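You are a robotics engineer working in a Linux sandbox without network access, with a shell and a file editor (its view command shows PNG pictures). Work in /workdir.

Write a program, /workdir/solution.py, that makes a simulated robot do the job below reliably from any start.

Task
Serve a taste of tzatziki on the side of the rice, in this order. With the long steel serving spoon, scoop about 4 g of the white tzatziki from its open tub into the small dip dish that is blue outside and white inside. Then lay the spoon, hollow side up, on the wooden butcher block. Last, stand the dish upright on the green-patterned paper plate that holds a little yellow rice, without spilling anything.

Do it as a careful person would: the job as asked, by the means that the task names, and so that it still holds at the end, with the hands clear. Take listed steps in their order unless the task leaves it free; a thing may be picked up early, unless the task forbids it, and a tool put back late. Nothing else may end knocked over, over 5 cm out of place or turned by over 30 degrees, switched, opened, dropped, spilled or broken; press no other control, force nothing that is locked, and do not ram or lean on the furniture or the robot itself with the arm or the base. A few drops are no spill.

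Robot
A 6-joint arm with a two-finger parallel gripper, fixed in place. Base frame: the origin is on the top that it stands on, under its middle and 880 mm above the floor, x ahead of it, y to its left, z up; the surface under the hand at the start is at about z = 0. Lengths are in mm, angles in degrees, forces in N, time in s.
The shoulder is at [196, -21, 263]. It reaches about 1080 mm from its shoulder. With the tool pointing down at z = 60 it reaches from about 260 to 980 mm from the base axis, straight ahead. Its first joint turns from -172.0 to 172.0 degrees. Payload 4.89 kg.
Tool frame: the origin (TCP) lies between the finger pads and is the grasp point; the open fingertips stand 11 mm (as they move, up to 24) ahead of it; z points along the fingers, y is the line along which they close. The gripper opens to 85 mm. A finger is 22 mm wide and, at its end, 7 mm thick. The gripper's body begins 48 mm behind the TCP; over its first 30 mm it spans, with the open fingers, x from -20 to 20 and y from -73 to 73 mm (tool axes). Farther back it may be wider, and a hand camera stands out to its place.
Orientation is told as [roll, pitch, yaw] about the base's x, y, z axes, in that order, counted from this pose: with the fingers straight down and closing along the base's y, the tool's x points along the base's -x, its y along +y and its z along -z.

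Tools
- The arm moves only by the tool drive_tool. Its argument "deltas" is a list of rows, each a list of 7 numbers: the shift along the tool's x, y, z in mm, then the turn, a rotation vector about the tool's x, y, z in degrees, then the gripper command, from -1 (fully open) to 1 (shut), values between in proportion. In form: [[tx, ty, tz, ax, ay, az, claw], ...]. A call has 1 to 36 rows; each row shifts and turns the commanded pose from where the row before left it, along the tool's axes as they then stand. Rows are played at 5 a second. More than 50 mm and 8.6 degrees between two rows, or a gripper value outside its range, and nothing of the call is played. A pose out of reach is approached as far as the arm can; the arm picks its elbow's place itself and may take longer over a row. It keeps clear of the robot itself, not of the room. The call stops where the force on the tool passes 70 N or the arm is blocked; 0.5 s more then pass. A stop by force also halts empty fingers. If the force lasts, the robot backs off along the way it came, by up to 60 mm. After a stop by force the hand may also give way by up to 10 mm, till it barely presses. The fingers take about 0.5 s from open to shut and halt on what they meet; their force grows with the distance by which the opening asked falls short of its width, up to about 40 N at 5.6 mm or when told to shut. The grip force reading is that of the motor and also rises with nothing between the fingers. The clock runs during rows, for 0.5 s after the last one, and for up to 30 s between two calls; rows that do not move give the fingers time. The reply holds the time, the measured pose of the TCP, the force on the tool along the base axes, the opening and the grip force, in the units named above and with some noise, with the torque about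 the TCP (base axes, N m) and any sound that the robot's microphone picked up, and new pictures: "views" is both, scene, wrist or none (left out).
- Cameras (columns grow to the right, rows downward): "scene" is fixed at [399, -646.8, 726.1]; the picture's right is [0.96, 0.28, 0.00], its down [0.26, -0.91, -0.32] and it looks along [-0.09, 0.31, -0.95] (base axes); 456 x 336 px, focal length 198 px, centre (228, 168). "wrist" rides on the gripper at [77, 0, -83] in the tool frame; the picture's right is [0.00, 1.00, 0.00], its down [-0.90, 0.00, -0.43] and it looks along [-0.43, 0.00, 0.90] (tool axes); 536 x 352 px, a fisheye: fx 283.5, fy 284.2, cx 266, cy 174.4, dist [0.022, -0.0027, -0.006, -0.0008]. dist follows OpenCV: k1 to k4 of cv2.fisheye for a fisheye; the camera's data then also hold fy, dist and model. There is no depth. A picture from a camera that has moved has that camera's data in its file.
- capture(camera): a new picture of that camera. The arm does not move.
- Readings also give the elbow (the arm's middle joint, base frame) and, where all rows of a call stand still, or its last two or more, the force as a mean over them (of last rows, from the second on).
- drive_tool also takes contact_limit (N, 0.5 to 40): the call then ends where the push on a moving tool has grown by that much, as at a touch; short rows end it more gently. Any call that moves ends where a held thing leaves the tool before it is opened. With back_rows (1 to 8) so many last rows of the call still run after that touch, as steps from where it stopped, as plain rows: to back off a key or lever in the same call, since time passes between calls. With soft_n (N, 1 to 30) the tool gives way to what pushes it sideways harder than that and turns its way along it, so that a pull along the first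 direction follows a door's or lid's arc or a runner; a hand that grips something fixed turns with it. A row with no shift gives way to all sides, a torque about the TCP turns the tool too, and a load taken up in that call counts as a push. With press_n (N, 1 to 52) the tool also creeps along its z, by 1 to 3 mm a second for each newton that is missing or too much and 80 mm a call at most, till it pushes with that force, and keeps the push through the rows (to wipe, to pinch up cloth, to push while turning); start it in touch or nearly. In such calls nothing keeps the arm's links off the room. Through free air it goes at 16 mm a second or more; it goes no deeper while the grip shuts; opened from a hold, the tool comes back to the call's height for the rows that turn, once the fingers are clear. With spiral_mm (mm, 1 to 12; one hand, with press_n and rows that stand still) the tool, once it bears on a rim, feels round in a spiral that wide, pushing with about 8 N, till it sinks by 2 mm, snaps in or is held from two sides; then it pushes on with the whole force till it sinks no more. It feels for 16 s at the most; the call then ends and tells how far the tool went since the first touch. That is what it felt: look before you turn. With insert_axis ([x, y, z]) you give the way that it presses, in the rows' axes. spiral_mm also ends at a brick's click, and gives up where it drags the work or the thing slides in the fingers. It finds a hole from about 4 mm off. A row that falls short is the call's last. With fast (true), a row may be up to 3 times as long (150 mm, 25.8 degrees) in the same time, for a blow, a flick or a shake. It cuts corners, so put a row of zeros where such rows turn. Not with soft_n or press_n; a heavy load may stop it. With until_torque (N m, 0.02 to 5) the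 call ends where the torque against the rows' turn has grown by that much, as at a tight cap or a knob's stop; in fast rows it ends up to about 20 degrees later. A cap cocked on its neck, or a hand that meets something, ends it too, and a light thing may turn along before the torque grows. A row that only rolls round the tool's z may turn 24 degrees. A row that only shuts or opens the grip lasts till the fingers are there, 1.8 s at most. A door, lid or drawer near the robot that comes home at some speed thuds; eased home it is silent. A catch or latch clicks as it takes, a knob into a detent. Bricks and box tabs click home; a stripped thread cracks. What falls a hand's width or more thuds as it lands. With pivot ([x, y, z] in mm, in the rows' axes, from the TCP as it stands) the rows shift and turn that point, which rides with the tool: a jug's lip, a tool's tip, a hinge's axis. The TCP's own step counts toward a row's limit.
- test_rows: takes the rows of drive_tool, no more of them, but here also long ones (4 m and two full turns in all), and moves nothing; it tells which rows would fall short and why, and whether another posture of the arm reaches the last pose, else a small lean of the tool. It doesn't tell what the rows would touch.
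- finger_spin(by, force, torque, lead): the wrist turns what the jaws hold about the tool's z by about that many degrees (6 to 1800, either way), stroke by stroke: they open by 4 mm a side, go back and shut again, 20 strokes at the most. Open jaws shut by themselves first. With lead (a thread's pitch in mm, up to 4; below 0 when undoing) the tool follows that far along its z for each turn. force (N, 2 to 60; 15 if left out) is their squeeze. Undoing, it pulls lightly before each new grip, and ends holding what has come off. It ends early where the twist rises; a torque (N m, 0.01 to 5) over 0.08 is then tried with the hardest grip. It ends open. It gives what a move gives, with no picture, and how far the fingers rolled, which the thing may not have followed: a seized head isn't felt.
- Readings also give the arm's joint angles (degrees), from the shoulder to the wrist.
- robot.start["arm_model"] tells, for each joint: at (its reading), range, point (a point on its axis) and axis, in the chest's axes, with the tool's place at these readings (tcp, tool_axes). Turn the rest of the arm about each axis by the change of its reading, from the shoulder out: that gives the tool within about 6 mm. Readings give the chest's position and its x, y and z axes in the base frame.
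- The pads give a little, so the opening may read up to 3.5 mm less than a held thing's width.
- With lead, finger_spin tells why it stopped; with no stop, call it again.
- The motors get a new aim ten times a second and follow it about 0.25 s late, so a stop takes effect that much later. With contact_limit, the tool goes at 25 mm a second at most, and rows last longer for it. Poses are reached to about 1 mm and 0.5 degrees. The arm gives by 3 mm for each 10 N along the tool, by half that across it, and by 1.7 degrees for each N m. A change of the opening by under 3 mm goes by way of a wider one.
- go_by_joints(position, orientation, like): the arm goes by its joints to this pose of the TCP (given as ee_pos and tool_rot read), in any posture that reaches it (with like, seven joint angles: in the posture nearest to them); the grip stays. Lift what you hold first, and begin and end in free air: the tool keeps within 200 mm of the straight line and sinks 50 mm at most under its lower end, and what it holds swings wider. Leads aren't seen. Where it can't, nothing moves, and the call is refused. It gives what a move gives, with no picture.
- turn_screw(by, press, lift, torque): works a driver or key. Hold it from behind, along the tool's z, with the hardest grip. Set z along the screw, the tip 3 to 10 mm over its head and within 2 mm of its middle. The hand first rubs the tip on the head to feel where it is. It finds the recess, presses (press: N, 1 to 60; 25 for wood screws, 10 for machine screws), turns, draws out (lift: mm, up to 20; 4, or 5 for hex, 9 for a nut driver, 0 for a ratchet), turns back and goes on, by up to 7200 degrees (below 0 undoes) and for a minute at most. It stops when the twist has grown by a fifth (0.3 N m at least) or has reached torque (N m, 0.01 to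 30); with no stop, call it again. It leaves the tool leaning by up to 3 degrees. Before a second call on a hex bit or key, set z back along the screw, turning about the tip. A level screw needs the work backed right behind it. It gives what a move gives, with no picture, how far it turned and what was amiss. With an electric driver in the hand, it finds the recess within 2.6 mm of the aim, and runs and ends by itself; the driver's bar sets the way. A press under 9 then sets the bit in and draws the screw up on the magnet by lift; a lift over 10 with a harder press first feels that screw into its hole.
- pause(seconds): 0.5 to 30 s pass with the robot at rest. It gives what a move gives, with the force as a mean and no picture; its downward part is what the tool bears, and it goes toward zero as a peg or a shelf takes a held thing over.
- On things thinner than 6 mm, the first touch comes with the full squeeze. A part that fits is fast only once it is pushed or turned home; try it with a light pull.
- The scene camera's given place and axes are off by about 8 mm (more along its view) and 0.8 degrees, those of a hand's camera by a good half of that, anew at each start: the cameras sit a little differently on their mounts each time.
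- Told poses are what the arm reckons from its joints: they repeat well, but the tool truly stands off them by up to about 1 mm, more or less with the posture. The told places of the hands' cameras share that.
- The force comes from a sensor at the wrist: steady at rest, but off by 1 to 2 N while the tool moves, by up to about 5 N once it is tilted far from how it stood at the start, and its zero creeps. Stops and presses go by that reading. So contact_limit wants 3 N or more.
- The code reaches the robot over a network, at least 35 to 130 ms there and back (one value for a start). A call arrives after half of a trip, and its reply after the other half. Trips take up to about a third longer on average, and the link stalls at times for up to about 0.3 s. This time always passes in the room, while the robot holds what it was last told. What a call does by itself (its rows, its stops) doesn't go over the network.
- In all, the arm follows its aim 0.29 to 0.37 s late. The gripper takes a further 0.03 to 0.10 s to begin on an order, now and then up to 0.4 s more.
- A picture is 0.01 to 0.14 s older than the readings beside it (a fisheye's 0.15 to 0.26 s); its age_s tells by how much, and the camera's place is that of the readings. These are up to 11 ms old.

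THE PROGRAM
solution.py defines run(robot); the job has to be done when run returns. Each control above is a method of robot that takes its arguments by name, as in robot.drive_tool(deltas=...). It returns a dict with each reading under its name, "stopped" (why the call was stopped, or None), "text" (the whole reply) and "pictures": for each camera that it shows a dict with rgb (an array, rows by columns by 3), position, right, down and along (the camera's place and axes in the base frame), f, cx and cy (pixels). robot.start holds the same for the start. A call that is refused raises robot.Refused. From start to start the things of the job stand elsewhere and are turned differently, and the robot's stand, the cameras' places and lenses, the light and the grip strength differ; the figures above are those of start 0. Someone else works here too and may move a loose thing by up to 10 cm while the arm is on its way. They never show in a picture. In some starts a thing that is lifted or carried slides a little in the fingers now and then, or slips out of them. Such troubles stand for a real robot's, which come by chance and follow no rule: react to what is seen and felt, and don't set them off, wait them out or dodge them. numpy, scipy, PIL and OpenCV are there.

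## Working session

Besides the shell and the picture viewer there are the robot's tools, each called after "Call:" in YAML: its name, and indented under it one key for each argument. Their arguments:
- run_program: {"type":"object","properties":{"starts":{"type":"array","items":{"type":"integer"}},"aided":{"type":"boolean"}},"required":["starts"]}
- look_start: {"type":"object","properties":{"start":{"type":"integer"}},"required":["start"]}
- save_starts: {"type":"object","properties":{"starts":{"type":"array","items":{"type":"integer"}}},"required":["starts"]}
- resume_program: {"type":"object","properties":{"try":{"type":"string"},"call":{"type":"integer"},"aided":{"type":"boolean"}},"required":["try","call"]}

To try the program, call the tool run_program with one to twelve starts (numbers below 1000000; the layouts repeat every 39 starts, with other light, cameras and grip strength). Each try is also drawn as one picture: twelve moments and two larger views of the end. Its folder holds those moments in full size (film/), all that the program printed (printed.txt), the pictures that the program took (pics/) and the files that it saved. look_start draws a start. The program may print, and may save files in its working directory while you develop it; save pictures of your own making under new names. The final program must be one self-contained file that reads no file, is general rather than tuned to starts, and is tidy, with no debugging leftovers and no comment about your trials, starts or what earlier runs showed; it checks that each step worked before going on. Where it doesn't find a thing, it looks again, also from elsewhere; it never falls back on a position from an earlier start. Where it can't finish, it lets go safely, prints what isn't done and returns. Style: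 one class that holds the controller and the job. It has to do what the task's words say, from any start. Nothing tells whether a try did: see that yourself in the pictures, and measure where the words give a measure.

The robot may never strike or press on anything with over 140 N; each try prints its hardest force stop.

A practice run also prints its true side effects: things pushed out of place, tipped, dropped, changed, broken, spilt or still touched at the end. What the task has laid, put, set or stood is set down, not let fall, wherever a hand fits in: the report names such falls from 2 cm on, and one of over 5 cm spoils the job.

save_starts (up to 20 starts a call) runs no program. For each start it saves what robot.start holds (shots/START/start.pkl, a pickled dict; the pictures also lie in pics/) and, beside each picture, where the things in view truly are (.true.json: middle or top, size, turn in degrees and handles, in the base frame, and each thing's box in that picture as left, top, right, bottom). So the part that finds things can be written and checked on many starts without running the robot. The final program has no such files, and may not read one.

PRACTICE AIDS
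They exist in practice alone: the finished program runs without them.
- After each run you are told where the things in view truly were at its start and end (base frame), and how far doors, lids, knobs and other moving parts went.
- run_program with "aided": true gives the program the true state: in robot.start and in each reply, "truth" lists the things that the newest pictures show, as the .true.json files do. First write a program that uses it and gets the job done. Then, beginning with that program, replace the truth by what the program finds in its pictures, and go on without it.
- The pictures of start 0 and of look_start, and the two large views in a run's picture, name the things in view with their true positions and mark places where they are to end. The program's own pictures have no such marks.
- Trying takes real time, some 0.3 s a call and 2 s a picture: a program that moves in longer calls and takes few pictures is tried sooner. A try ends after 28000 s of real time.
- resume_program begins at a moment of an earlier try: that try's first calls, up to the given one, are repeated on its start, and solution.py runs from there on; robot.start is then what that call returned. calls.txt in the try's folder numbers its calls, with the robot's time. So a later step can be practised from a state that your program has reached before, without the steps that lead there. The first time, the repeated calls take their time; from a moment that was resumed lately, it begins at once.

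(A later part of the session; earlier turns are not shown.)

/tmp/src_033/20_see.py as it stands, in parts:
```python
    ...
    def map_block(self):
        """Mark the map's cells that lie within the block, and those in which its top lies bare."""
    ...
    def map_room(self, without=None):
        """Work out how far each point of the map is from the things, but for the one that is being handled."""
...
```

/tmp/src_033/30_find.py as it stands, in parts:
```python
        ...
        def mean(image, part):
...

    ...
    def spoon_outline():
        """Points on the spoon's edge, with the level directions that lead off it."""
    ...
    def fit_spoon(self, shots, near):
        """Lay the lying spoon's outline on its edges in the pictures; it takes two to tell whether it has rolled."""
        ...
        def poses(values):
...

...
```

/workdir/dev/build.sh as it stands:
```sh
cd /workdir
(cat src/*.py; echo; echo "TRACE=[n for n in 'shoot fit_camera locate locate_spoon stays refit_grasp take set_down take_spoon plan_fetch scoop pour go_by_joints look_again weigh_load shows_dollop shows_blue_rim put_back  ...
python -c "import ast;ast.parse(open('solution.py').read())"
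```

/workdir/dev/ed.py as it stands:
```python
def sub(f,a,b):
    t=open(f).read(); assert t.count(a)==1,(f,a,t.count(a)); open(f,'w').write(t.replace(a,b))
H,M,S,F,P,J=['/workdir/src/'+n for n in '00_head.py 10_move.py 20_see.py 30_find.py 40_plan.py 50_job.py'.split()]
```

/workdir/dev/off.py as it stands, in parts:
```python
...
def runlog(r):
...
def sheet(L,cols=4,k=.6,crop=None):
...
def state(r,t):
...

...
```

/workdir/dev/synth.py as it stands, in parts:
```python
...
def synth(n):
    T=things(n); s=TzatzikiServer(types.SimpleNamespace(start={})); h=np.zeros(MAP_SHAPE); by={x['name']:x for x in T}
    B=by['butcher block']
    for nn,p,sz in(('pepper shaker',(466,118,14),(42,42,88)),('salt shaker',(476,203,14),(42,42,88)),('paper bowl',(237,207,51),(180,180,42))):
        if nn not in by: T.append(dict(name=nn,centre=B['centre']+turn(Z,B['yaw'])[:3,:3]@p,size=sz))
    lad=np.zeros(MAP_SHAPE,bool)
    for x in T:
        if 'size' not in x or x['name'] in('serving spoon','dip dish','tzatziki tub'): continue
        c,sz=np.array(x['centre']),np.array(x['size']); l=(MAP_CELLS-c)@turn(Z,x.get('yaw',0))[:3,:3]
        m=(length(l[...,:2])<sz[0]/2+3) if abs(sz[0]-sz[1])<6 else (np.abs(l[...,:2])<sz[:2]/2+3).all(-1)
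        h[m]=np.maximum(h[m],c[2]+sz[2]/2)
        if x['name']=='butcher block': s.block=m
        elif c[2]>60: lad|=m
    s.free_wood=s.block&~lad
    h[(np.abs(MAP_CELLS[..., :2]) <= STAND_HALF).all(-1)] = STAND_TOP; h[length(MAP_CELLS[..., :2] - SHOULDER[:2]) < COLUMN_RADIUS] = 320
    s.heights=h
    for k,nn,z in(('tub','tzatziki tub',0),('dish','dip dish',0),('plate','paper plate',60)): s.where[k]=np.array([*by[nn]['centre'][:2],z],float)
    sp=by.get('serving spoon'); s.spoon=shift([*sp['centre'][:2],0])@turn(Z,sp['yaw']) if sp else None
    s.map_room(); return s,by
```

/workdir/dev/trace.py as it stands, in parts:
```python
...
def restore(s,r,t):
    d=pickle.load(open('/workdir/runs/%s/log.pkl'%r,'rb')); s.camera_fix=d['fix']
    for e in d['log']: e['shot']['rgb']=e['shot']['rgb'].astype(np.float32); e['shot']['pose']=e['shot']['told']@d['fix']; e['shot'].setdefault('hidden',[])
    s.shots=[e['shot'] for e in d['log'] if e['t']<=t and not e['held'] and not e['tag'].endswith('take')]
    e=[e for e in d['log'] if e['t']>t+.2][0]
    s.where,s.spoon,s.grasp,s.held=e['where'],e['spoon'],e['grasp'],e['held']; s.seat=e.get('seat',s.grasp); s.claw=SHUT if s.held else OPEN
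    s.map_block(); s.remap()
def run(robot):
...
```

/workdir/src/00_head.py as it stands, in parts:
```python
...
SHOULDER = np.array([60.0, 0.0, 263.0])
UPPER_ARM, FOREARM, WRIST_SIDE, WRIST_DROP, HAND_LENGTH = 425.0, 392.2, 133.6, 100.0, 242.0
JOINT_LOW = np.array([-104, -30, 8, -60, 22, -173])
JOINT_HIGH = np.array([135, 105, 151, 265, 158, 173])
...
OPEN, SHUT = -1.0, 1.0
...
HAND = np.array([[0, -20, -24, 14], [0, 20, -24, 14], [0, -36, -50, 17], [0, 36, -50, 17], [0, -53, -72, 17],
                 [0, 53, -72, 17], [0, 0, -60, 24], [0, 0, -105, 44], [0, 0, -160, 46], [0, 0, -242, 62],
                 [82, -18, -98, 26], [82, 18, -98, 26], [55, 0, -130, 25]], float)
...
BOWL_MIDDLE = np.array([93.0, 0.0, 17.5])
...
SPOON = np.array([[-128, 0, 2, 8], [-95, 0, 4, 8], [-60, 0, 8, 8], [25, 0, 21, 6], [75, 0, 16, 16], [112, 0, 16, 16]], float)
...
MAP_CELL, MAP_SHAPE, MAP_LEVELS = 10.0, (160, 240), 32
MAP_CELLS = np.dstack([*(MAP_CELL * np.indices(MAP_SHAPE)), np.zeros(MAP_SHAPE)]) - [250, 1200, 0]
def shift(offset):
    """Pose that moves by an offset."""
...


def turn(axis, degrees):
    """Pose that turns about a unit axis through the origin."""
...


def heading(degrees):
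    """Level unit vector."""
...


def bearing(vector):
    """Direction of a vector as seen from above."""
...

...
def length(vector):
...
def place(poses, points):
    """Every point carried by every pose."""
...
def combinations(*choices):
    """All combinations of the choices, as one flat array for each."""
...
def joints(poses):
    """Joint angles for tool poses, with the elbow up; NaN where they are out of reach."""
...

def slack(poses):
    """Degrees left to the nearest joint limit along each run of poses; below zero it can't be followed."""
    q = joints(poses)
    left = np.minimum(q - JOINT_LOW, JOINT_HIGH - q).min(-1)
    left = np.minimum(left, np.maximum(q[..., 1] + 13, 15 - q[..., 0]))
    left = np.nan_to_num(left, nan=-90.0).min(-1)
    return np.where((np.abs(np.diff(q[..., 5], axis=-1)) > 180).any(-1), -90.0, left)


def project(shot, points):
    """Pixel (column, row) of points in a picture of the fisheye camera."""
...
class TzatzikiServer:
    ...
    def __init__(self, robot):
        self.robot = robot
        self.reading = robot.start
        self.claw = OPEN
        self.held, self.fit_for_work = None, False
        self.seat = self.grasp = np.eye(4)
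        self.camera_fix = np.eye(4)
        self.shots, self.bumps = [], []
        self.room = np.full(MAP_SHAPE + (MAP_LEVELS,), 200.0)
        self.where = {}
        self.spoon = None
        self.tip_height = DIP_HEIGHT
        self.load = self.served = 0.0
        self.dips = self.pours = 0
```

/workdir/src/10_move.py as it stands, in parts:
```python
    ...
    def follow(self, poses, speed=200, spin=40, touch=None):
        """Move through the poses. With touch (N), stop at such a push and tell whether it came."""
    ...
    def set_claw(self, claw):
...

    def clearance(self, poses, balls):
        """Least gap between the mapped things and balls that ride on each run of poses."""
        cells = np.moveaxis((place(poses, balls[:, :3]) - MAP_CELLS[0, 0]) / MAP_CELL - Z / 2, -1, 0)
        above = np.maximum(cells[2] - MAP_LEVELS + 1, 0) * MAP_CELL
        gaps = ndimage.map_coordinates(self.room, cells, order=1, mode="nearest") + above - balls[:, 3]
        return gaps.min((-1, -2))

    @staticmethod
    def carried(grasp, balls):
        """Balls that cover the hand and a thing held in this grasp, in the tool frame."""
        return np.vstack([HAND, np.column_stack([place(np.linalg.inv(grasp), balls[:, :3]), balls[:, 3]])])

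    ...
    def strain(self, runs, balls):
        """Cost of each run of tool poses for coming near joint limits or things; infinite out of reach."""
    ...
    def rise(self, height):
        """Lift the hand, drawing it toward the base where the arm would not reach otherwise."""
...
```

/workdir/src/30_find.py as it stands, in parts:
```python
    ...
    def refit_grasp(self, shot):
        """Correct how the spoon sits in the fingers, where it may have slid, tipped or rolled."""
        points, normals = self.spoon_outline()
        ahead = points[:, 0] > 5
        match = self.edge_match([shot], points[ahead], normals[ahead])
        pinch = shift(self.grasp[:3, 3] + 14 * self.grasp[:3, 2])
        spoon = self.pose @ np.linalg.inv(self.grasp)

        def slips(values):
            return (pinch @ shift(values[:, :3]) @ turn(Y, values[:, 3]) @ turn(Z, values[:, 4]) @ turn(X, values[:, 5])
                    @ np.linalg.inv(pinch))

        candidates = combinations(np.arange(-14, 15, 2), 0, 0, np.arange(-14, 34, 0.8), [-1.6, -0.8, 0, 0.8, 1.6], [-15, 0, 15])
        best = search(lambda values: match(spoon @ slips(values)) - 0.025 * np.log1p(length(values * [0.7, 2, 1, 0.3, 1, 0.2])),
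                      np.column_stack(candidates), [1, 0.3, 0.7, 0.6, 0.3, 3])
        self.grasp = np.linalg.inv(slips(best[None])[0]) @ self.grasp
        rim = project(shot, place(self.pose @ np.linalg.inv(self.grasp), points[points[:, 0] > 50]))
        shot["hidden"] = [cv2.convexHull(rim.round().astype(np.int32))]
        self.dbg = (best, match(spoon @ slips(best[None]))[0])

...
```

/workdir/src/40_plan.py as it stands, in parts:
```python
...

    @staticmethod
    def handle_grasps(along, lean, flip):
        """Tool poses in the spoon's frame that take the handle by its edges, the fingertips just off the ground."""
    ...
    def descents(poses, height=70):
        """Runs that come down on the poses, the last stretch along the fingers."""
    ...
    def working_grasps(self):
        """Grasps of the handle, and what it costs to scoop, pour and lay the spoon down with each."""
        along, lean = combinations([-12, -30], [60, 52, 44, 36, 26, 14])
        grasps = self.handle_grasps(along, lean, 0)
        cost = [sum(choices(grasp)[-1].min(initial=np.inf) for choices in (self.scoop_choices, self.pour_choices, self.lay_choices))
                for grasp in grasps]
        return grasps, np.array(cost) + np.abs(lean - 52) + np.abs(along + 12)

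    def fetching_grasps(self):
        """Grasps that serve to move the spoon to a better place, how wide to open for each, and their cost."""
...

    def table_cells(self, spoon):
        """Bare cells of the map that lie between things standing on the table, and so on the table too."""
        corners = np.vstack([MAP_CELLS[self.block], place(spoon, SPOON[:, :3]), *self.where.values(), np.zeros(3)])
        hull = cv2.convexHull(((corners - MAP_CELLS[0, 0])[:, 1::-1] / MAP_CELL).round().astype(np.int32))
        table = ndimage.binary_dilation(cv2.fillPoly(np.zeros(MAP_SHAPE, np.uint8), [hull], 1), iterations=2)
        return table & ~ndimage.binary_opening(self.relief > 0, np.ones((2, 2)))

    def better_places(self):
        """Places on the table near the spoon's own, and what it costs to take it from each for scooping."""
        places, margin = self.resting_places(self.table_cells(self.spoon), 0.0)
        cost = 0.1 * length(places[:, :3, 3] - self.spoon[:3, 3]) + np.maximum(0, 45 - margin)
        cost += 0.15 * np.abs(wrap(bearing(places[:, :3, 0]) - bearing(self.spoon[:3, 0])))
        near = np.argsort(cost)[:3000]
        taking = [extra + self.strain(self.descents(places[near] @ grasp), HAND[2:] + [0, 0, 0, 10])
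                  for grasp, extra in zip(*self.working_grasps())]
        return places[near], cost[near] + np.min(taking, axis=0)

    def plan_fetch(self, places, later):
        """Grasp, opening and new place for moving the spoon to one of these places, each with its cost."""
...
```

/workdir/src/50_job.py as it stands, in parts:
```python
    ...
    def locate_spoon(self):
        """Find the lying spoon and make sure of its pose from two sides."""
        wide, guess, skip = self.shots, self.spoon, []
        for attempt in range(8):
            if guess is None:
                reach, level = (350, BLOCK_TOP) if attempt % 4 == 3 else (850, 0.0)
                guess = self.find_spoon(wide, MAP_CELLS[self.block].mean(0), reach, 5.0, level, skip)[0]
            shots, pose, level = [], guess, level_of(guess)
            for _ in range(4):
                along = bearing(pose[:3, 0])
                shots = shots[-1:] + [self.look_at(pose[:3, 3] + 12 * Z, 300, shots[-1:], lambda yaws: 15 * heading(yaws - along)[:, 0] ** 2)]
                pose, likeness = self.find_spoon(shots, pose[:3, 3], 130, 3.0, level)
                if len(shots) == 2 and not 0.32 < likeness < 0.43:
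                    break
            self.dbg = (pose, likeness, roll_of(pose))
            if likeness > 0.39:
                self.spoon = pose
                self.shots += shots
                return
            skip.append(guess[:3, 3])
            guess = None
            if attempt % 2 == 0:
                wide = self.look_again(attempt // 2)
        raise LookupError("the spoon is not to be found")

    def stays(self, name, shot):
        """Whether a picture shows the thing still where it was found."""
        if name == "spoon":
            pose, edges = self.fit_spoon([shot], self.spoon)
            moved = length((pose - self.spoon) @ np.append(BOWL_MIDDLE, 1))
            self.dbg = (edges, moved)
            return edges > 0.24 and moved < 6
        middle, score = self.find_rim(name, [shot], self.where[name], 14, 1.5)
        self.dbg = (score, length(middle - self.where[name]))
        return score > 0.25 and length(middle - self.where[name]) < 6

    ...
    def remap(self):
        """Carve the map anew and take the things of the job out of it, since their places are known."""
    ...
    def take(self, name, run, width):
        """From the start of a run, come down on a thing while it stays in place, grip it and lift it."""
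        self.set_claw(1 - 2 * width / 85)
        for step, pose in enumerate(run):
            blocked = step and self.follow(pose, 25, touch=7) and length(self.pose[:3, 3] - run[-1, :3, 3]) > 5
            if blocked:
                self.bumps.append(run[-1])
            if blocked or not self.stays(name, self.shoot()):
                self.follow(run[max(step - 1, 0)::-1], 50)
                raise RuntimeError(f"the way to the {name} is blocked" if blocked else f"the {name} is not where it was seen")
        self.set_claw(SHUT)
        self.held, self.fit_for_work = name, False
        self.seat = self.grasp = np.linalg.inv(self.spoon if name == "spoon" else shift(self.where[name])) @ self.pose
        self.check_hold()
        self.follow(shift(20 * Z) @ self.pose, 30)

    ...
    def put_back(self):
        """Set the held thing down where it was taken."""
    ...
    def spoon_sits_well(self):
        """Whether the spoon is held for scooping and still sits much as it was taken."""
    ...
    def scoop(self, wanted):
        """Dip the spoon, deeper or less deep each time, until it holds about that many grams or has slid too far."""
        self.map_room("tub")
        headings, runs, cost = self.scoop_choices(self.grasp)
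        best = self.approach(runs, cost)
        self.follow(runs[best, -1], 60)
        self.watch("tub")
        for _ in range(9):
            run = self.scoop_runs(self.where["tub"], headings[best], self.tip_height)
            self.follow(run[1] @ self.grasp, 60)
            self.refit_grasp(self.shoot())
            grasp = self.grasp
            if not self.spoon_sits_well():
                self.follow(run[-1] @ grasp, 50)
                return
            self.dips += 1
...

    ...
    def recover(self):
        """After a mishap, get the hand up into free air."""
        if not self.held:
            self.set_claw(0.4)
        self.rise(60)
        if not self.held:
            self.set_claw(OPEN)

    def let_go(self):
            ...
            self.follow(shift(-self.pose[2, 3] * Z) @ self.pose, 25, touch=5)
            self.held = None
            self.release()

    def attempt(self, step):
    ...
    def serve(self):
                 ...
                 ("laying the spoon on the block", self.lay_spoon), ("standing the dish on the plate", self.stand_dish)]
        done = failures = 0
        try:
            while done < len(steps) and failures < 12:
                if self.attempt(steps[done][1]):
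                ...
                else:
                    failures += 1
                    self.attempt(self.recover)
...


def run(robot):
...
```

```bash
cd /workdir; python - <<'E'
exec(open('dev/off.py').read())
s,L,d=runlog('035_start132')
print(d['fix'])
pts,_=s.spoon_outline()
K=[e for e in L if 125<e['t']<180 or 340<e['t']<372]
ims=[]
for e in K:
    sp=e['spoon']
    if 'locate' in e['tag']:
        sp=[x for x in L if x['t']>e['t'] and x['tag'].endswith('take')][0]['spoon']
    p,ed=s.fit_spoon([e['shot']],sp)
    print(e['t'],e['tag'][-14:],np.round(p[:3,3],1),round(bearing(p[:3,0]),1),round(ed,2),'cam',np.round(e['shot']['pose'][:3,3]))
    im=e['shot']['rgb']
    for q in project(e['shot'],place(sp,pts)): cv2.circle(im,tuple(int(round(v)) for v in q),0,(255,0,0),-1)
sheet(K,cols=4,k=.75)
E
```

```text
[[ 1.    0.   -0.01  0.11]
 [-0.    1.    0.01  5.23]
 [ 0.01 -0.01  1.   -7.08]
 [ 0.    0.    0.    1.  ]]
127.6 n/locate_spoon [ 374.  -839.4    0.5] 117.1 0.56 cam [ 331. -792.  320.]
132.1 n/locate_spoon [ 373.5 -838.5    0.5] 117.0 0.54 cam [ 245. -895.  286.]
146.6 ove_spoon/take [ 371.4 -831.9    0.5] 116.4 0.68 cam [ 322. -758.  203.]
157.2 n/locate_spoon [ 373.9 -839.4    0.3] 117.2 0.53 cam [ 376. -837.  320.]
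163.1 n/locate_spoon [ 373.9 -839.7    0.3] 116.9 0.54 cam [ 226. -859.  281.]
177.7 ove_spoon/take [ 371.5 -833.8    0.3] 116.6 0.65 cam [ 325. -757.  202.]
340.2 n/locate_spoon [ 373.6 -839.3    0.4] 117.2 0.53 cam [ 376. -837.  320.]
345.1 n/locate_spoon [ 374.4 -840.7    0.4] 116.9 0.54 cam [ 224. -859.  281.]
361.1 ove_spoon/take [ 371.1 -834.6    0.4] 117.7 0.64 cam [ 324. -757.  202.]
365.8 ove_spoon/take [ 374.6 -839.4    0.4] 117.4 0.66 cam [ 326. -759.  120.]
368.0 ove_spoon/take [ 373.6 -838.6    0.4] 117.4 0.67 cam [ 329. -765.   99.]
```

View /workdir/w/m.png

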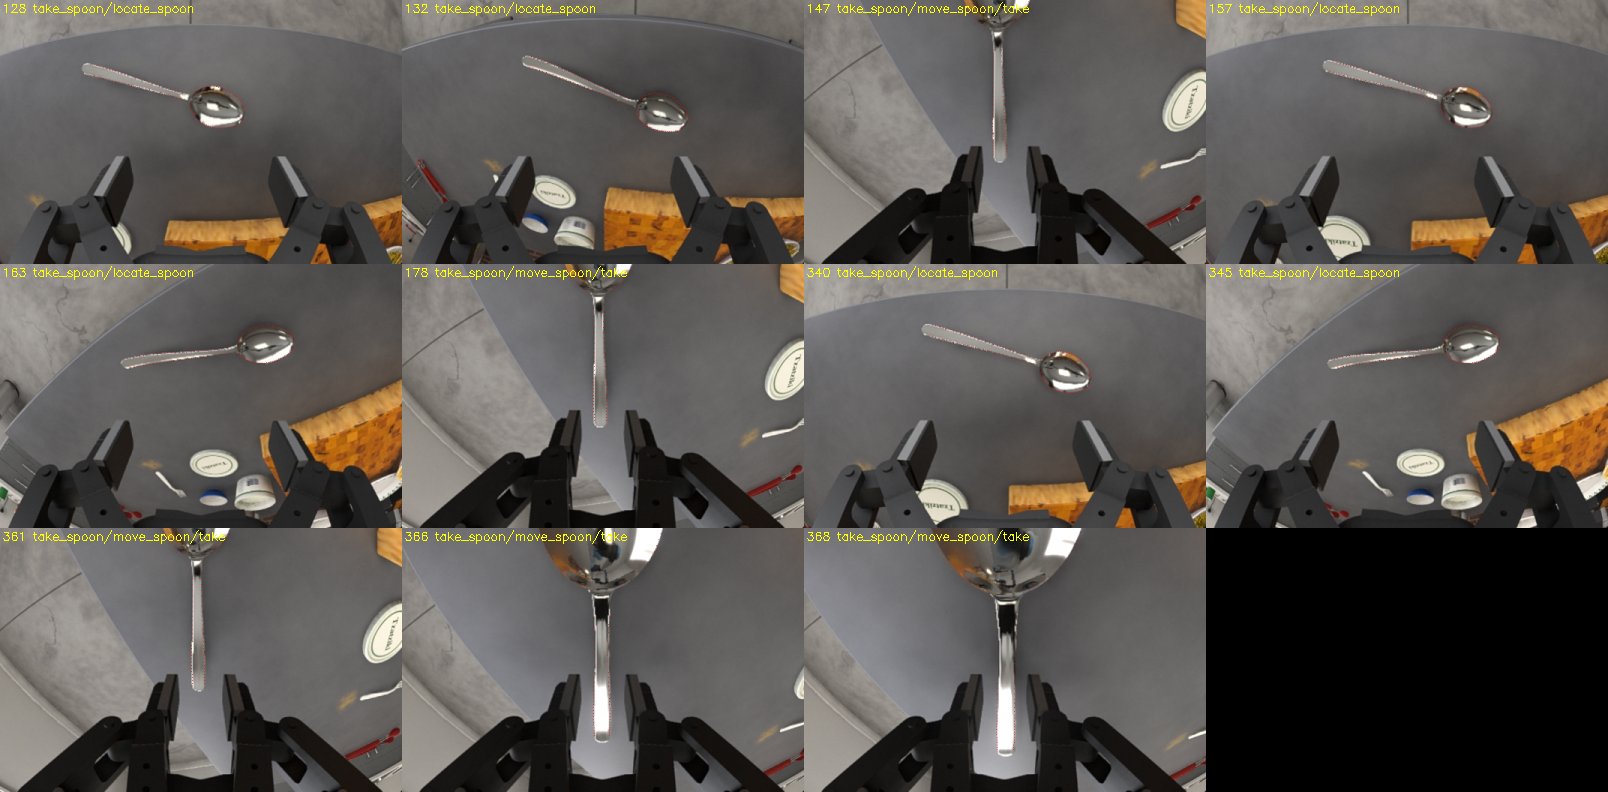

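```bash
cd /workdir; python - <<'E'
exec(open('dev/off.py').read())
s,L,d=runlog('035_start117')
K=[e for e in L if 230<e['t']<277 or 125<e['t']<161]
for e in K:
    print(e['t'],e['tag'][-14:],np.round(e['tool'][:3,3]),np.round(e['tool'][:3,2],2),np.round(joints(e['tool'])))
sheet(K,cols=4,k=.75)
E
grep -n "25[5-9]\.\|26[0-3]\." runs/035_start117/calls.txt; ls runs/035_start117/film
```

```text
143.5 n/locate_spoon [ 373. -757.  213.] [ 0.18  0.19 -0.97] [-81.  55.  42.  88.  78.  53.]
148.4 n/locate_spoon [ 470. -750.  211.] [-0.26  0.   -0.97] [-66.  65.  23.  82. 104.  99.]
154.2 n/locate_spoon [ 364. -741.  214.] [ 0.26 -0.   -0.97] [-82.  44.  65. 111.  75.  98.]
160.2 n/locate_spoon [ 472. -740.  212.] [-0.26  0.   -0.96] [-66.  63.  27.  84. 104. 100.]
234.0 n/locate_spoon [ 373. -757.  212.] [ 0.19  0.18 -0.97] [-81.  55.  42.  88.  78.  53.]
238.8 n/locate_spoon [ 465. -721.  212.] [-0.26 -0.   -0.96] [-66.  57.  38.  89. 104.  85.]
253.2 ake_spoon/take [ 383. -678.  117.] [ 0.41 -0.67 -0.62] [-80.  48. 107. 205.  73. 167.]
257.6 ake_spoon/take [ 388. -689.   45.] [ 0.41 -0.68 -0.61] [-80.  58. 102. 211.  74. 167.]
270.9 n/locate_spoon [ 373. -759.  212.] [ 0.18  0.18 -0.97] [-81.  55.  41.  88.  78.  53.]
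275.5 n/locate_spoon [ 448. -684.  212.] [-0.18 -0.18 -0.97] [-66.  44.  67. 115. 104.  83.]
125:125 257.6 s drive_tool
126:126 257.8 s capture
127:127 258.9 s drive_tool
128:128 261.7 s drive_tool
129:129 263.3 s drive_tool
00_0s.png
01_23s.png
02_48s.png
03_93s.png
04_122s.png
05_160s.png
06_191s.png
07_248s.png
08_291s.png
09_348s.png
10_434s.png
11_507s.png
```

View /workdir/w/m.png

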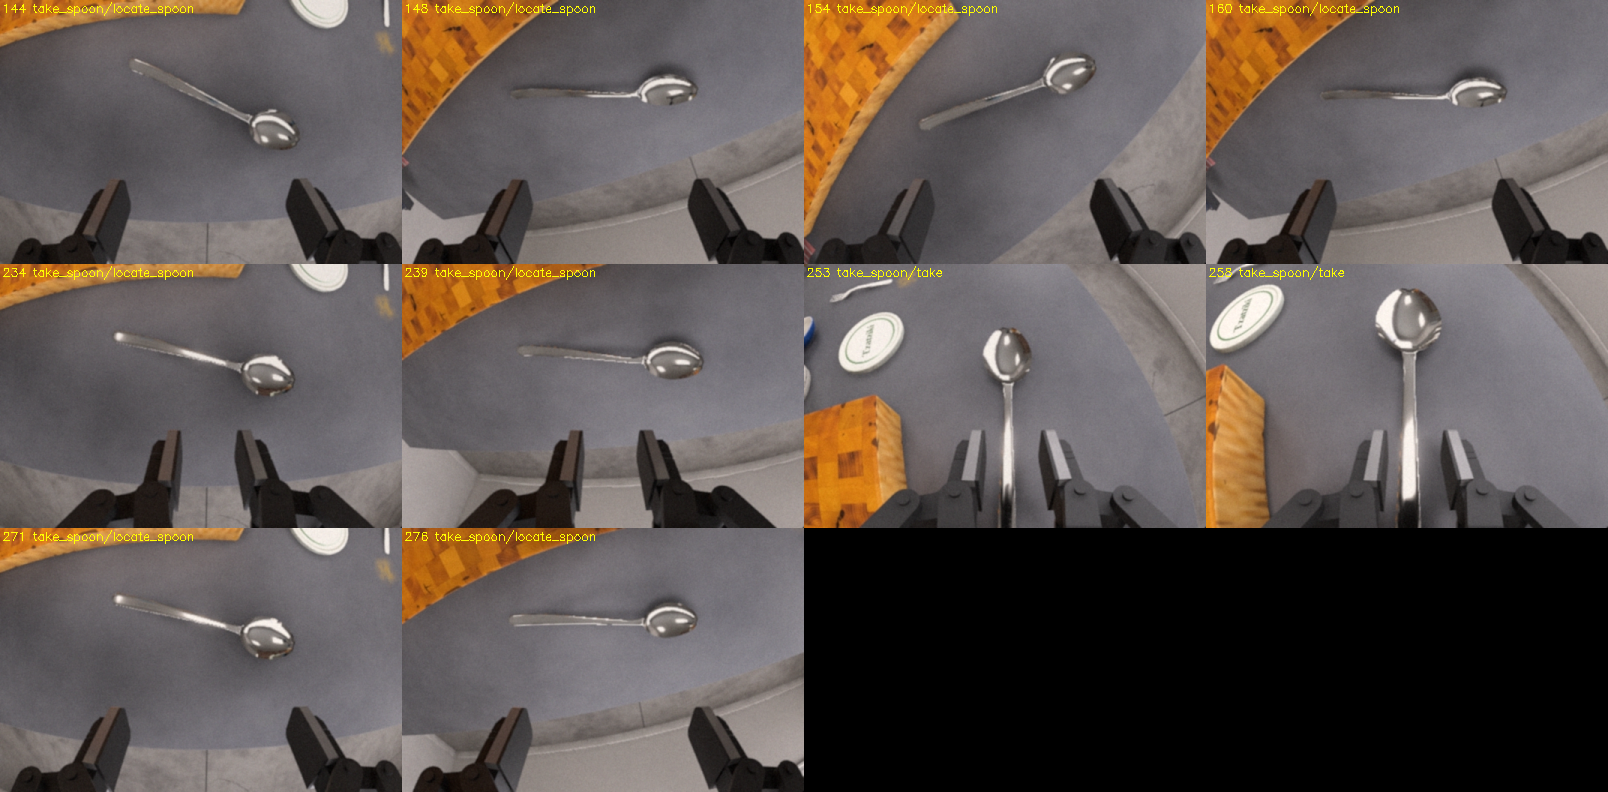

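```bash
cd /workdir; python - <<'E'
exec(open('dev/off.py').read())
a=cv2.imread('runs/035_start117/film/07_248s.png'); b=cv2.imread('runs/035_start117/film/09_348s.png'); print(a.shape)
s=state('035_start117',240)
h=s.relief; im=cv2.applyColorMap(np.clip(h*1.5,0,255).astype(np.uint8),cv2.COLORMAP_JET)
im=cv2.resize(im,None,fx=6,fy=6,interpolation=cv2.INTER_NEAREST)
def px(p): return (int((p[1]+1200)/10*6+3),int((p[0]+250)/10*6+3))
for p in [(388,-689),(289,-524),(278,-462),(147,-485)]: cv2.circle(im,px(p),24,(255,255,255),1)
im=im[:760,:800][::-1,::-1]
k=760/a.shape[0]
cv2.imwrite('w/m.png',np.hstack([cv2.resize(a,None,fx=k,fy=k)[:760],im]))
E
```

```text
(400, 640, 3)
```

View /workdir/w/m.png

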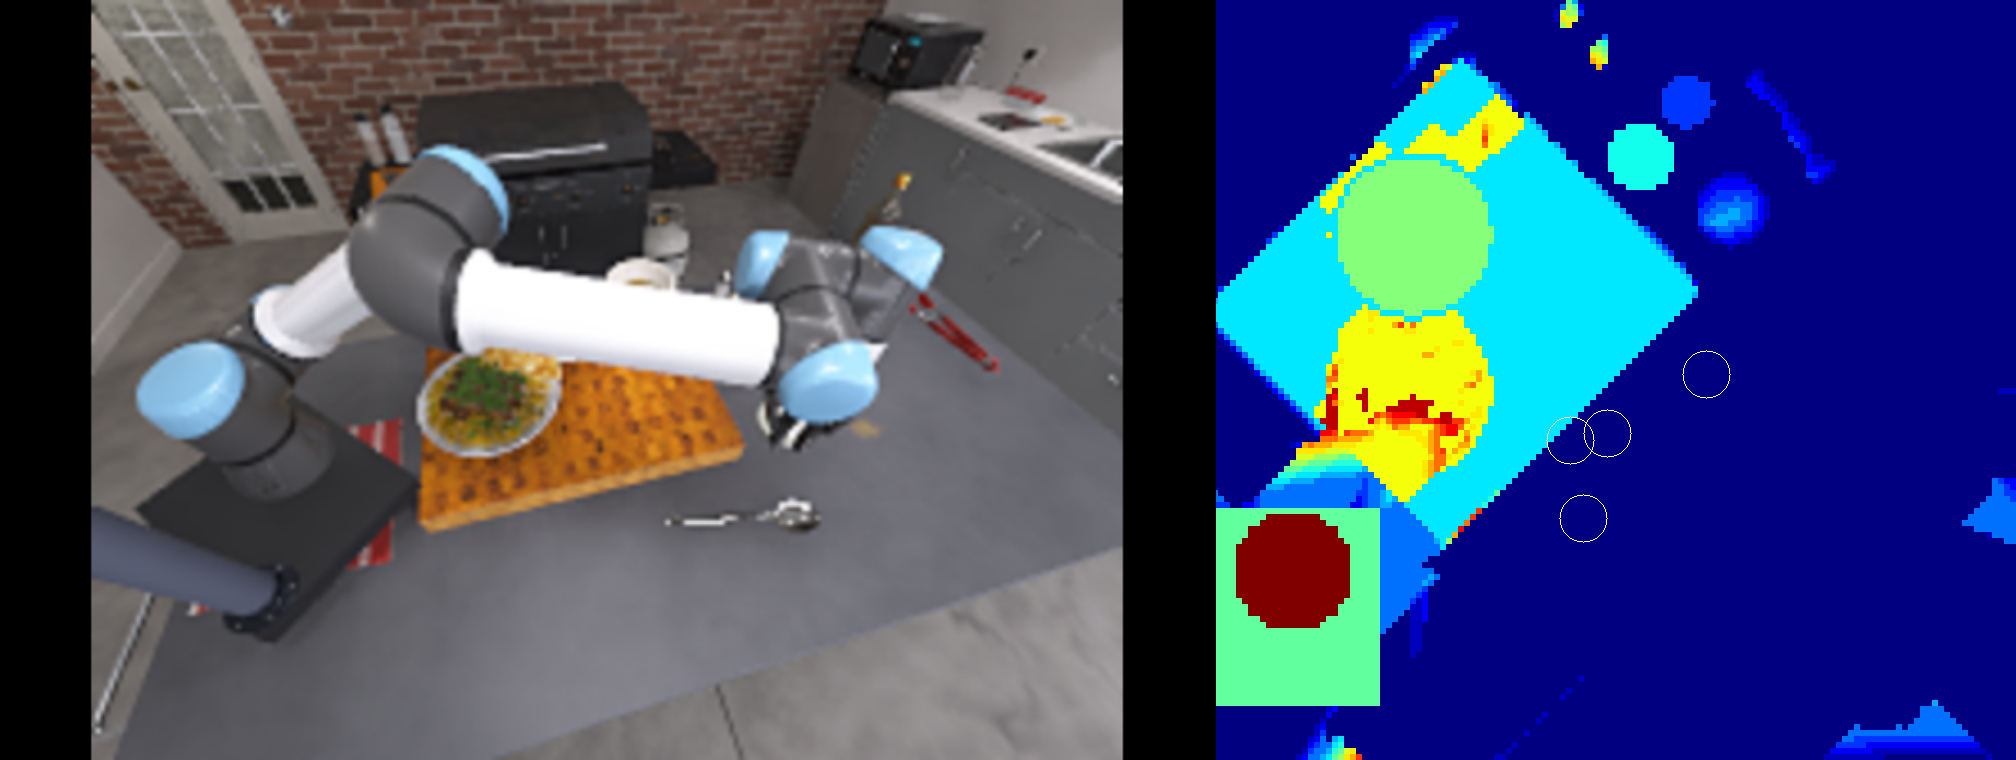

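```bash
cd /workdir; python - <<'E'
exec(open('dev/ed.py').read())
sub(H,"JOINT_LOW =","WRIST_RADIUS = 70.0\nJOINT_LOW =")
sub(H,"def slack(poses):",'''def wrist_housings(poses):
    """Middles of the two joints at the forearm's end, for tool poses."""
    base, shoulder, elbow = np.moveaxis(np.nan_to_num(joints(poses))[..., :3], -1, 0)
    up, out, _ = np.moveaxis(UPPER_ARM * heading(shoulder) + FOREARM * heading(shoulder + elbow), -1, 0)
    end = SHOULDER + out[..., None] * heading(base) + up[..., None] * Z
    return np.stack([end, end + WRIST_SIDE * heading(base + 90)], -2)


def slack(poses):''')
t=open(M).read()
a=t.index("    def clearance("); b=t.index("    @staticmethod\n    def carried")
t=t[:a]+'''    def clearance(self, poses, balls):
        """Least gap between the mapped things and the wrist or the balls that ride on each run of poses."""
        wrist = wrist_housings(poses)
        points = np.concatenate([place(poses, balls[:, :3]), wrist], -2)
        cells = np.moveaxis((points - MAP_CELLS[0, 0]) / MAP_CELL - Z / 2, -1, 0)
        above = np.maximum(cells[2] - MAP_LEVELS + 1, 0) * MAP_CELL
        gaps = ndimage.map_coordinates(self.room, cells, order=1, mode="nearest") + above
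        gaps[..., -2:] = np.minimum(gaps[..., -2:], wrist[..., 2])
        return (gaps - np.append(balls[:, 3], [WRIST_RADIUS, WRIST_RADIUS])).min((-1, -2))

'''+t[b:]
open(M,'w').write(t)
sub(P,'''        """Grasps of the handle, and what it costs to scoop, pour and lay the spoon down with each."""
        along, lean = combinations([-12, -30], [60, 52, 44, 36, 26, 14])
''','''        """Grasps that keep the spoon's tip in the camera's view, and what it costs to scoop, pour and lay it down with each."""
        along, lean = np.transpose([(-30, 60), (-30, 52), (-12, 60), (-12, 52), (-12, 44), (0, 44), (12, 36)])
''')
sub(J,"""            moved = length((pose - self.spoon) @ np.append(BOWL_MIDDLE, 1))
            self.dbg = (edges, moved)
            return edges > 0.24 and moved < 6
""","""            moved = length((place(np.linalg.inv(self.spoon) @ pose, BOWL_MIDDLE[None])[0] - BOWL_MIDDLE) * [0.5, 1, 1])
            self.dbg = (edges, moved)
            return edges > 0.24 and moved < leeway
""")
sub(J,'''still where it was found."""
''','''still where it was found."""
        leeway = 6 + 0.5 * self.mishaps
''')
sub(J,"length(middle - self.where[name]) < 6","length(middle - self.where[name]) < leeway")
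sub(H,"        self.dips = self.pours = 0\n","        self.dips = self.pours = self.mishaps = 0\n")
sub(H,"        self.held, self.fit_for_work = None, False\n","        self.held = None\n        self.fit_for_work = self.troubled = False\n")
sub(J,"        self.held, self.fit_for_work = name, False\n","        self.held = name\n        self.fit_for_work = self.troubled = False\n")
sub(J,"done = failures = 0","done = 0")
sub(J,"failures < 12","self.mishaps < 12")
sub(J,"failures += 1","self.mishaps += 1")
sub(J,'''        """After a mishap, get the hand up into free air."""
        if not self.held:
            self.set_claw(0.4)
        self.rise(60)
        if not self.held:
            self.set_claw(OPEN)
''','''        """After a mishap, get the hand up into free air; after the second with one hold, put the thing back."""
        if not self.held:
            self.set_claw(0.4)
        self.rise(60)
        if self.held and self.troubled:
            self.put_back()
        self.troubled = True
        if not self.held:
            self.set_claw(OPEN)
''')
sub(J,"""            if not self.spoon_sits_well():
                self.follow(run[-1] @ grasp, 50)""","""            if not self.spoon_sits_well() or slack(run[1:] @ grasp) < -1:
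                self.follow(run[-1] @ grasp, 50)""")
sub(F,"        candidates = combinations(np.arange(-14, 15, 2), 0, 0, np.arange(-14, 34, 0.8), ","        sagged = np.degrees(np.arcsin((self.grasp @ np.linalg.inv(self.seat))[2, 0]))\n        pitches = 0.8 * np.arange(np.floor(-(max(sagged, 0) + 3) / 0.8), 42)\n        candidates = combinations(np.arange(-14, 15, 2), 0, 0, pitches, ")
E
cat > /tmp/a.py <<'E'
exec(open('dev/synth.py').read())
from multiprocessing import Pool
def f(job):
    n,k=job
    s,by=synth(n)
    if s.spoon is None: return '%d none'%n
    if k:
        r=np.random.default_rng(n*10+k); s.spoon=shift(heading(r.uniform(0,360))*r.uniform(40,100))@s.spoon@turn(Z,r.uniform(-15,15))
        if s.clearance(s.spoon[None,None],SPOON[:1]*0+[0,0,0,0])[0]<-999: pass
    out='%2d.%d '%(n,k)
    try:
        for i in range(4):
            grasps,cost=s.working_grasps()
            direct=cost+s.strain(s.descents(s.spoon@grasps),HAND[2:])
            if direct.min()<cost.min()+60: out+='take#%d(%.0f)'%(direct.argmin(),direct.min()); break
            g,w,goal=s.plan_fetch(*s.better_places())
            c=s.strain(s.descents(np.stack([s.spoon@g,goal@g])),HAND[2:])
            out+='%s(%.0f,%.0f) '%('H' if w>20 else 'R',*c); s.spoon=goal
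        else: out+='LOOP'
    except Exception as e: out+=repr(e)
    return out
with Pool(2) as p:
    R=p.map(f,[(n,k) for n in range(39) for k in range(3)])
for i in range(39): print(''.join('%-46s'%x for x in R[3*i:3*i+3]))
E
time python /tmp/a.py
python - <<'E'
exec(open('dev/off.py').read())
g=np.eye(4); 
sl=turn(Y,10.)
print(np.degrees(np.arcsin(((np.linalg.inv(sl)@g)@np.linalg.inv(g))[2,0])))
s=state('035_start117',240); s.remap()
_,L,d=runlog('035_start117')
for e in L:
    if 252<e['t']<259 or 338<e['t']<346: print(e['t'],wrist_housings(e['tool']),s.clearance(e['tool'][None],HAND[2:]))
E
```

```text
 0.0 H(0,0) take#3(10)                         0.1 H(0,0) take#3(10)                         0.2 H(0,0) take#4(18)                        
 1.0 take#3(6)                                 1.1 take#3(6)                                 1.2 take#3(13)                               
 2.0 take#4(14)                                2.1 take#6(55)                                2.2 take#4(16)                               
 3.0 take#3(44)                                3.1 take#3(30)                                3.2 H(0,0) take#3(6)                         
4 none                                        4 none                                        4 none                                        
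 5.0 H(25,7) take#4(17)                        5.1 R(0,0) take#4(17)                         5.2 R(0,0) take#3(9)                         
 6.0 take#6(54)                                6.1 take#6(62)                                6.2 H(0,0) take#3(6)                         
 7.0 take#3(12)                                7.1 take#1(54)                                7.2 take#3(12)                               
 8.0 H(0,0) take#3(0)                          8.1 H(0,0) take#3(0)                          8.2 RuntimeError('the spoon lies out of reach')
 9.0 take#3(10)                                9.1 take#3(10)                                9.2 take#3(23)                               
10.0 take#4(31)                               10.1 take#4(23)                               10.2 take#4(14)                               
11.0 take#3(6)                                11.1 take#3(6)                                11.2 take#3(6)                                
12.0 H(4,0) take#3(17)                        12.1 H(0,15) H(0,0) take#4(45)                12.2 H(6,0) take#3(37)                        
13.0 take#3(0)                                13.1 take#3(0)                                13.2 take#3(0)                                
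14.0 take#3(0)                                14.1 take#3(0)                                14.2 take#3(0)                                
15.0 H(0,0) take#3(13)                        15.1 H(0,0) take#3(13)                        15.2 H(0,0) take#4(21)                        
16.0 take#3(6)                                16.1 take#3(47)                               16.2 take#3(6)                                
17.0 take#3(1)                                17.1 take#5(34)                               17.2 take#6(58)                               
18.0 H(0,0) take#4(17)                        18.1 H(0,0) take#3(9)                         18.2 H(0,0) take#4(17)                        
19.0 R(0,0) take#4(17)                        19.1 R(0,0) take#4(17)                        19.2 R(0,0) take#3(9)                         
20.0 take#3(9)                                20.1 take#3(9)                                20.2 take#3(9)                                
21.0 H(0,0) take#3(9)                         21.1 H(0,0) take#3(13)                        21.2 H(0,0) take#3(9)                         
22.0 take#3(5)                                22.1 take#3(5)                                22.2 take#3(5)                                
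23.0 take#5(43)                               23.1 H(0,0) take#4(17)                        23.2 take#4(17)                               
24.0 take#3(19)                               24.1 take#3(25)                               24.2 H(0,0) take#4(28)                        
25.0 take#4(14)                               25.1 take#5(44)                               25.2 take#5(38)                               
26.0 take#3(6)                                26.1 take#3(6)                                26.2 take#3(6)                                
27.0 take#3(6)                                27.1 take#3(6)                                27.2 take#3(6)                                
28.0 take#3(4)                                28.1 take#3(4)                                28.2 take#3(21)                               
29.0 take#3(10)                               29.1 take#3(13)                               29.2 take#3(10)                               
30.0 H(0,0) take#4(17)                        30.1 take#4(17)                               30.2 H(0,0) take#3(9)                         
31.0 take#3(6)                                31.1 take#3(6)                                31.2 take#3(6)                                
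32.0 take#3(6)                                32.1 take#3(6)                                32.2 take#3(6)                                
33.0 take#4(17)                               33.1 take#4(17)                               33.2 H(12,62) H(63,84) H(68,68) H(68,68) LOOP 
34.0 R(0,0) take#3(12)                        34.1 H(0,0) take#3(12)                        34.2 H(10,0) take#3(12)                       
35.0 take#5(68)                               35.1 H(0,0) take#3(48)                        35.2 take#4(47)                               
36.0 H(0,0) take#3(6)                         36.1 H(0,0) take#3(6)                         36.2 H(0,0) take#3(6)                         
37.0 R(0,0) take#3(50)                        37.1 R(27,0) take#3(50)                       37.2 R(0,0) take#3(10)                        
38.0 H(0,0) take#3(0)                         38.1 H(0,0) take#3(0)                         38.2 H(0,0) take#3(0)                         
9.999999999999998
253.2 [[ 142.36 -474.22  190.59]
 [ 273.99 -451.36  190.59]] 62.130980430869585
257.6 [[ 146.31 -484.96  115.48]
 [ 277.84 -461.56  115.48]] -9.616698892464967
340.0 [[ 169.   -513.27  190.18]
 [ 299.68 -485.52  190.18]] 26.160979299005398
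342.3 [[ 176.98 -524.91  170.93]
 [ 307.38 -495.84  170.93]] 14.946327314389833
real	0m33.942s
user	1m1.811s
sys	0m1.962s
```

```bash
cd /workdir; cat > /tmp/b.py <<'E'
exec(open('dev/synth.py').read())
for n,k in((8,2),(33,2),(37,0),(35,0)):
    s,by=synth(n); sp0=s.spoon
    if k:
        r=np.random.default_rng(n*10+k); s.spoon=shift(heading(r.uniform(0,360))*r.uniform(40,100))@s.spoon@turn(Z,r.uniform(-15,15))
    print(n,sp0[:3,3],s.spoon[:3,3],bearing(s.spoon[:3,0]),length(s.spoon[:2,3]-SHOULDER[:2]),by['butcher block']['centre'],by['butcher block']['yaw'],s.where)
    grasps,cost=s.working_grasps(); print(cost, s.strain(s.descents(s.spoon@grasps),HAND[2:]))
    p,c=s.better_places(); o=np.argsort(c)[:5]; print(len(p),[(p[i,:2,3].tolist(),round(bearing(p[i,:3,0])),round(c[i])) for i in o])
    try:
        for i in range(3):
            g,w,goal=s.plan_fetch(*s.better_places()); print(g[:3,3],g[:3,2],w,goal[:3,3],bearing(goal[:3,0])); s.spoon=goal
    except Exception as e: print(e)
E
python /tmp/b.py
```

```text
8 [ 897. -474.    0.] [ 988.28 -475.35    0.  ] -81.46940801992181 1042.9095500366095 [549.0, -28.0, 30.0] 0.0 {'tub': array([1095.,  -23.,    0.]), 'dish': array([918., -19.,   0.]), 'plate': array([580.,  95.,  60.])}
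[26. 18.  8.  0. inf inf inf] [inf inf inf inf inf inf inf]
730 [([860.0, -450.0], 0, 25), ([860.0, -420.0], 15, 28), ([890.0, -390.0], 30, 30), ([860.0, -390.0], 15, 30), ([920.0, -390.0], 45, 31)]
the spoon lies out of reach
33 [ 345. -686.    0.] [ 403.71 -623.4     0.  ] 163.83870757741133 711.8743881866211 [510.0, -266.0, 30.0] -45.0 {'tub': array([ 750., -636.,    0.]), 'dish': array([ 835., -481.,    0.]), 'plate': array([ 619., -201.,   60.])}
[34.73 26.67 16.67  8.67 16.67 28.67 48.67] [   inf    inf    inf    inf 282.16 279.39 169.71]
6 [([320.0, 60.0], -150, 320), ([320.0, -540.0], 135, 362), ([290.0, -510.0], -45, 390), ([320.0, 30.0], -135, 477), ([290.0, 0.0], -135, 488)]
[25.59  0.   28.53] [-0.26  0.   -0.97] 28.0 [ 320. -540.    0.] 135.0
[-20.59   0.    28.53] [ 0.26  0.   -0.97] 28.0 [320.  60.   0.] -149.99999999999997
[-7.47  0.   28.78] [ 0.5   0.   -0.87] 28.0 [320.  60.   0.] -149.99999999999997
37 [ 913. -656.    0.] [ 913. -656.    0.] -155.0 1076.0785287329174 [549.0, -128.0, 30.0] 0.0 {'tub': array([1088., -110.,    0.]), 'dish': array([1105.,   47.,    0.]), 'plate': array([580.,  -5.,  60.])}
[36.5 28.5 18.5 10.5  inf  inf  inf] [inf inf inf inf inf inf inf]
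1213 [([860.0, -570.0], 0, 44), ([830.0, -570.0], 0, 46), ([860.0, -570.0], 15, 46), ([800.0, -570.0], 0, 48), ([830.0, -570.0], 15, 48)]
[120.67 -32.35  28.65] [-0.3   0.6  -0.74] 12.0 [ 950. -330.    0.] -90.00000000000001
[-14.19   0.    27.25] [ 0.71  0.   -0.71] 28.0 [ 950. -300.    0.] -90.00000000000001
[-7.47  0.   28.78] [ 0.5   0.   -0.87] 28.0 [ 920. -270.    0.] -105.00000000000001
35 [467. 258.   0.] [467. 258.   0.] 5.0 481.88484101494623 [751.0, -172.0, 30.0] 180.0 {'tub': array([ 321., -154.,    0.]), 'dish': array([ 176., -310.,    0.]), 'plate': array([ 720., -295.,   60.])}
[32.   24.86 14.    9.42 18.5  30.5  81.81] [  inf   inf   inf   inf   inf 37.97 26.45]
216 [([560.0, 210.0], -15, 40), ([440.0, 210.0], -165, 43), ([500.0, 210.0], 180, 43), ([590.0, 210.0], -15, 45), ([470.0, 210.0], 180, 46)]
[-2.53  0.   28.78] [-0.5   0.   -0.87] 28.0 [560. 210.   0.] -15.000000000000002
[-9.41  0.   28.53] [-0.26  0.   -0.97] 28.0 [590. 180.   0.] -15.000000000000002
[-14.19   0.    27.25] [ 0.71  0.   -0.71] 28.0 [590. 180.   0.] -15.000000000000002
```

```bash
cd /workdir; python - <<'E'
exec(open('dev/ed.py').read())
sub(P,'''    def table_cells(self, spoon):
        """Bare cells of the map that lie between things standing on the table, and so on the table too."""
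        corners = np.vstack([MAP_CELLS[self.block], place(spoon, SPOON[:, :3]), *self.where.values(), np.zeros(3)])''','''    def table_cells(self):
        """Bare cells of the map that lie between places where things have stood, and so on the table too."""
        lain = place(np.array(self.lain), SPOON[:, :3])
        corners = np.vstack([MAP_CELLS[self.block], *lain, *self.where.values(), np.zeros(3)])''')
sub(P,"self.table_cells(self.spoon)","self.table_cells()")
sub(H,"        self.spoon = None\n","        self.spoon, self.lain = None, []\n")
sub(J,"""                self.spoon = pose
""","""                self.spoon = pose
                self.lain.append(pose)
""")
sub('dev/synth.py',"    s.map_room(); return s,by","    if n==4: s.spoon=shift([934,538,0])@turn(Z,-51.)\n    s.lain=[s.spoon]; s.map_room(); return s,by")
sub('dev/trace.py',"    s.map_block(); s.remap()","    s.lain=[x['spoon'] for x in d['log'] if x['t']<=t+.2 and x['spoon'] is not None]+[s.spoon]\n    s.map_block(); s.remap()")
E
cat > /tmp/c.py <<'E'
exec(open('dev/synth.py').read())
for n in range(39):
    s,by=synth(n); sp0=s.spoon; r=np.random.default_rng(n)
    grasps,w,cost=s.fetching_grasps(); bad=[]
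    for k in range(150):
        sp=shift(heading(r.uniform(0,360))*r.uniform(50,100))@sp0@turn(Z,r.uniform(-15,15))
        c=s.strain(s.descents(sp@grasps),HAND[2:])
        bad.append([not np.isfinite(c.min()), c.min()>80])
    if np.any(bad): print(n,sp0[:2,3],round(bearing(sp0[:3,0])),round(length(sp0[:2,3]-SHOULDER[:2])),np.mean(bad,0))
E
time python /tmp/c.py
```

```text
4 [934. 538.] -51 1026 [0.28 0.28]
6 [1041. -244.] -41 1011 [0.08 0.16]
7 [979. 450.] 62 1023 [0.23 0.23]
8 [ 897. -474.] -73 962 [0.03 0.03]
19 [ 493. -954.] -170 1048 [0.18 0.18]
37 [ 913. -656.] -155 1076 [0.18 0.18]
real	0m11.426s
user	0m11.101s
sys	0m0.520s
```

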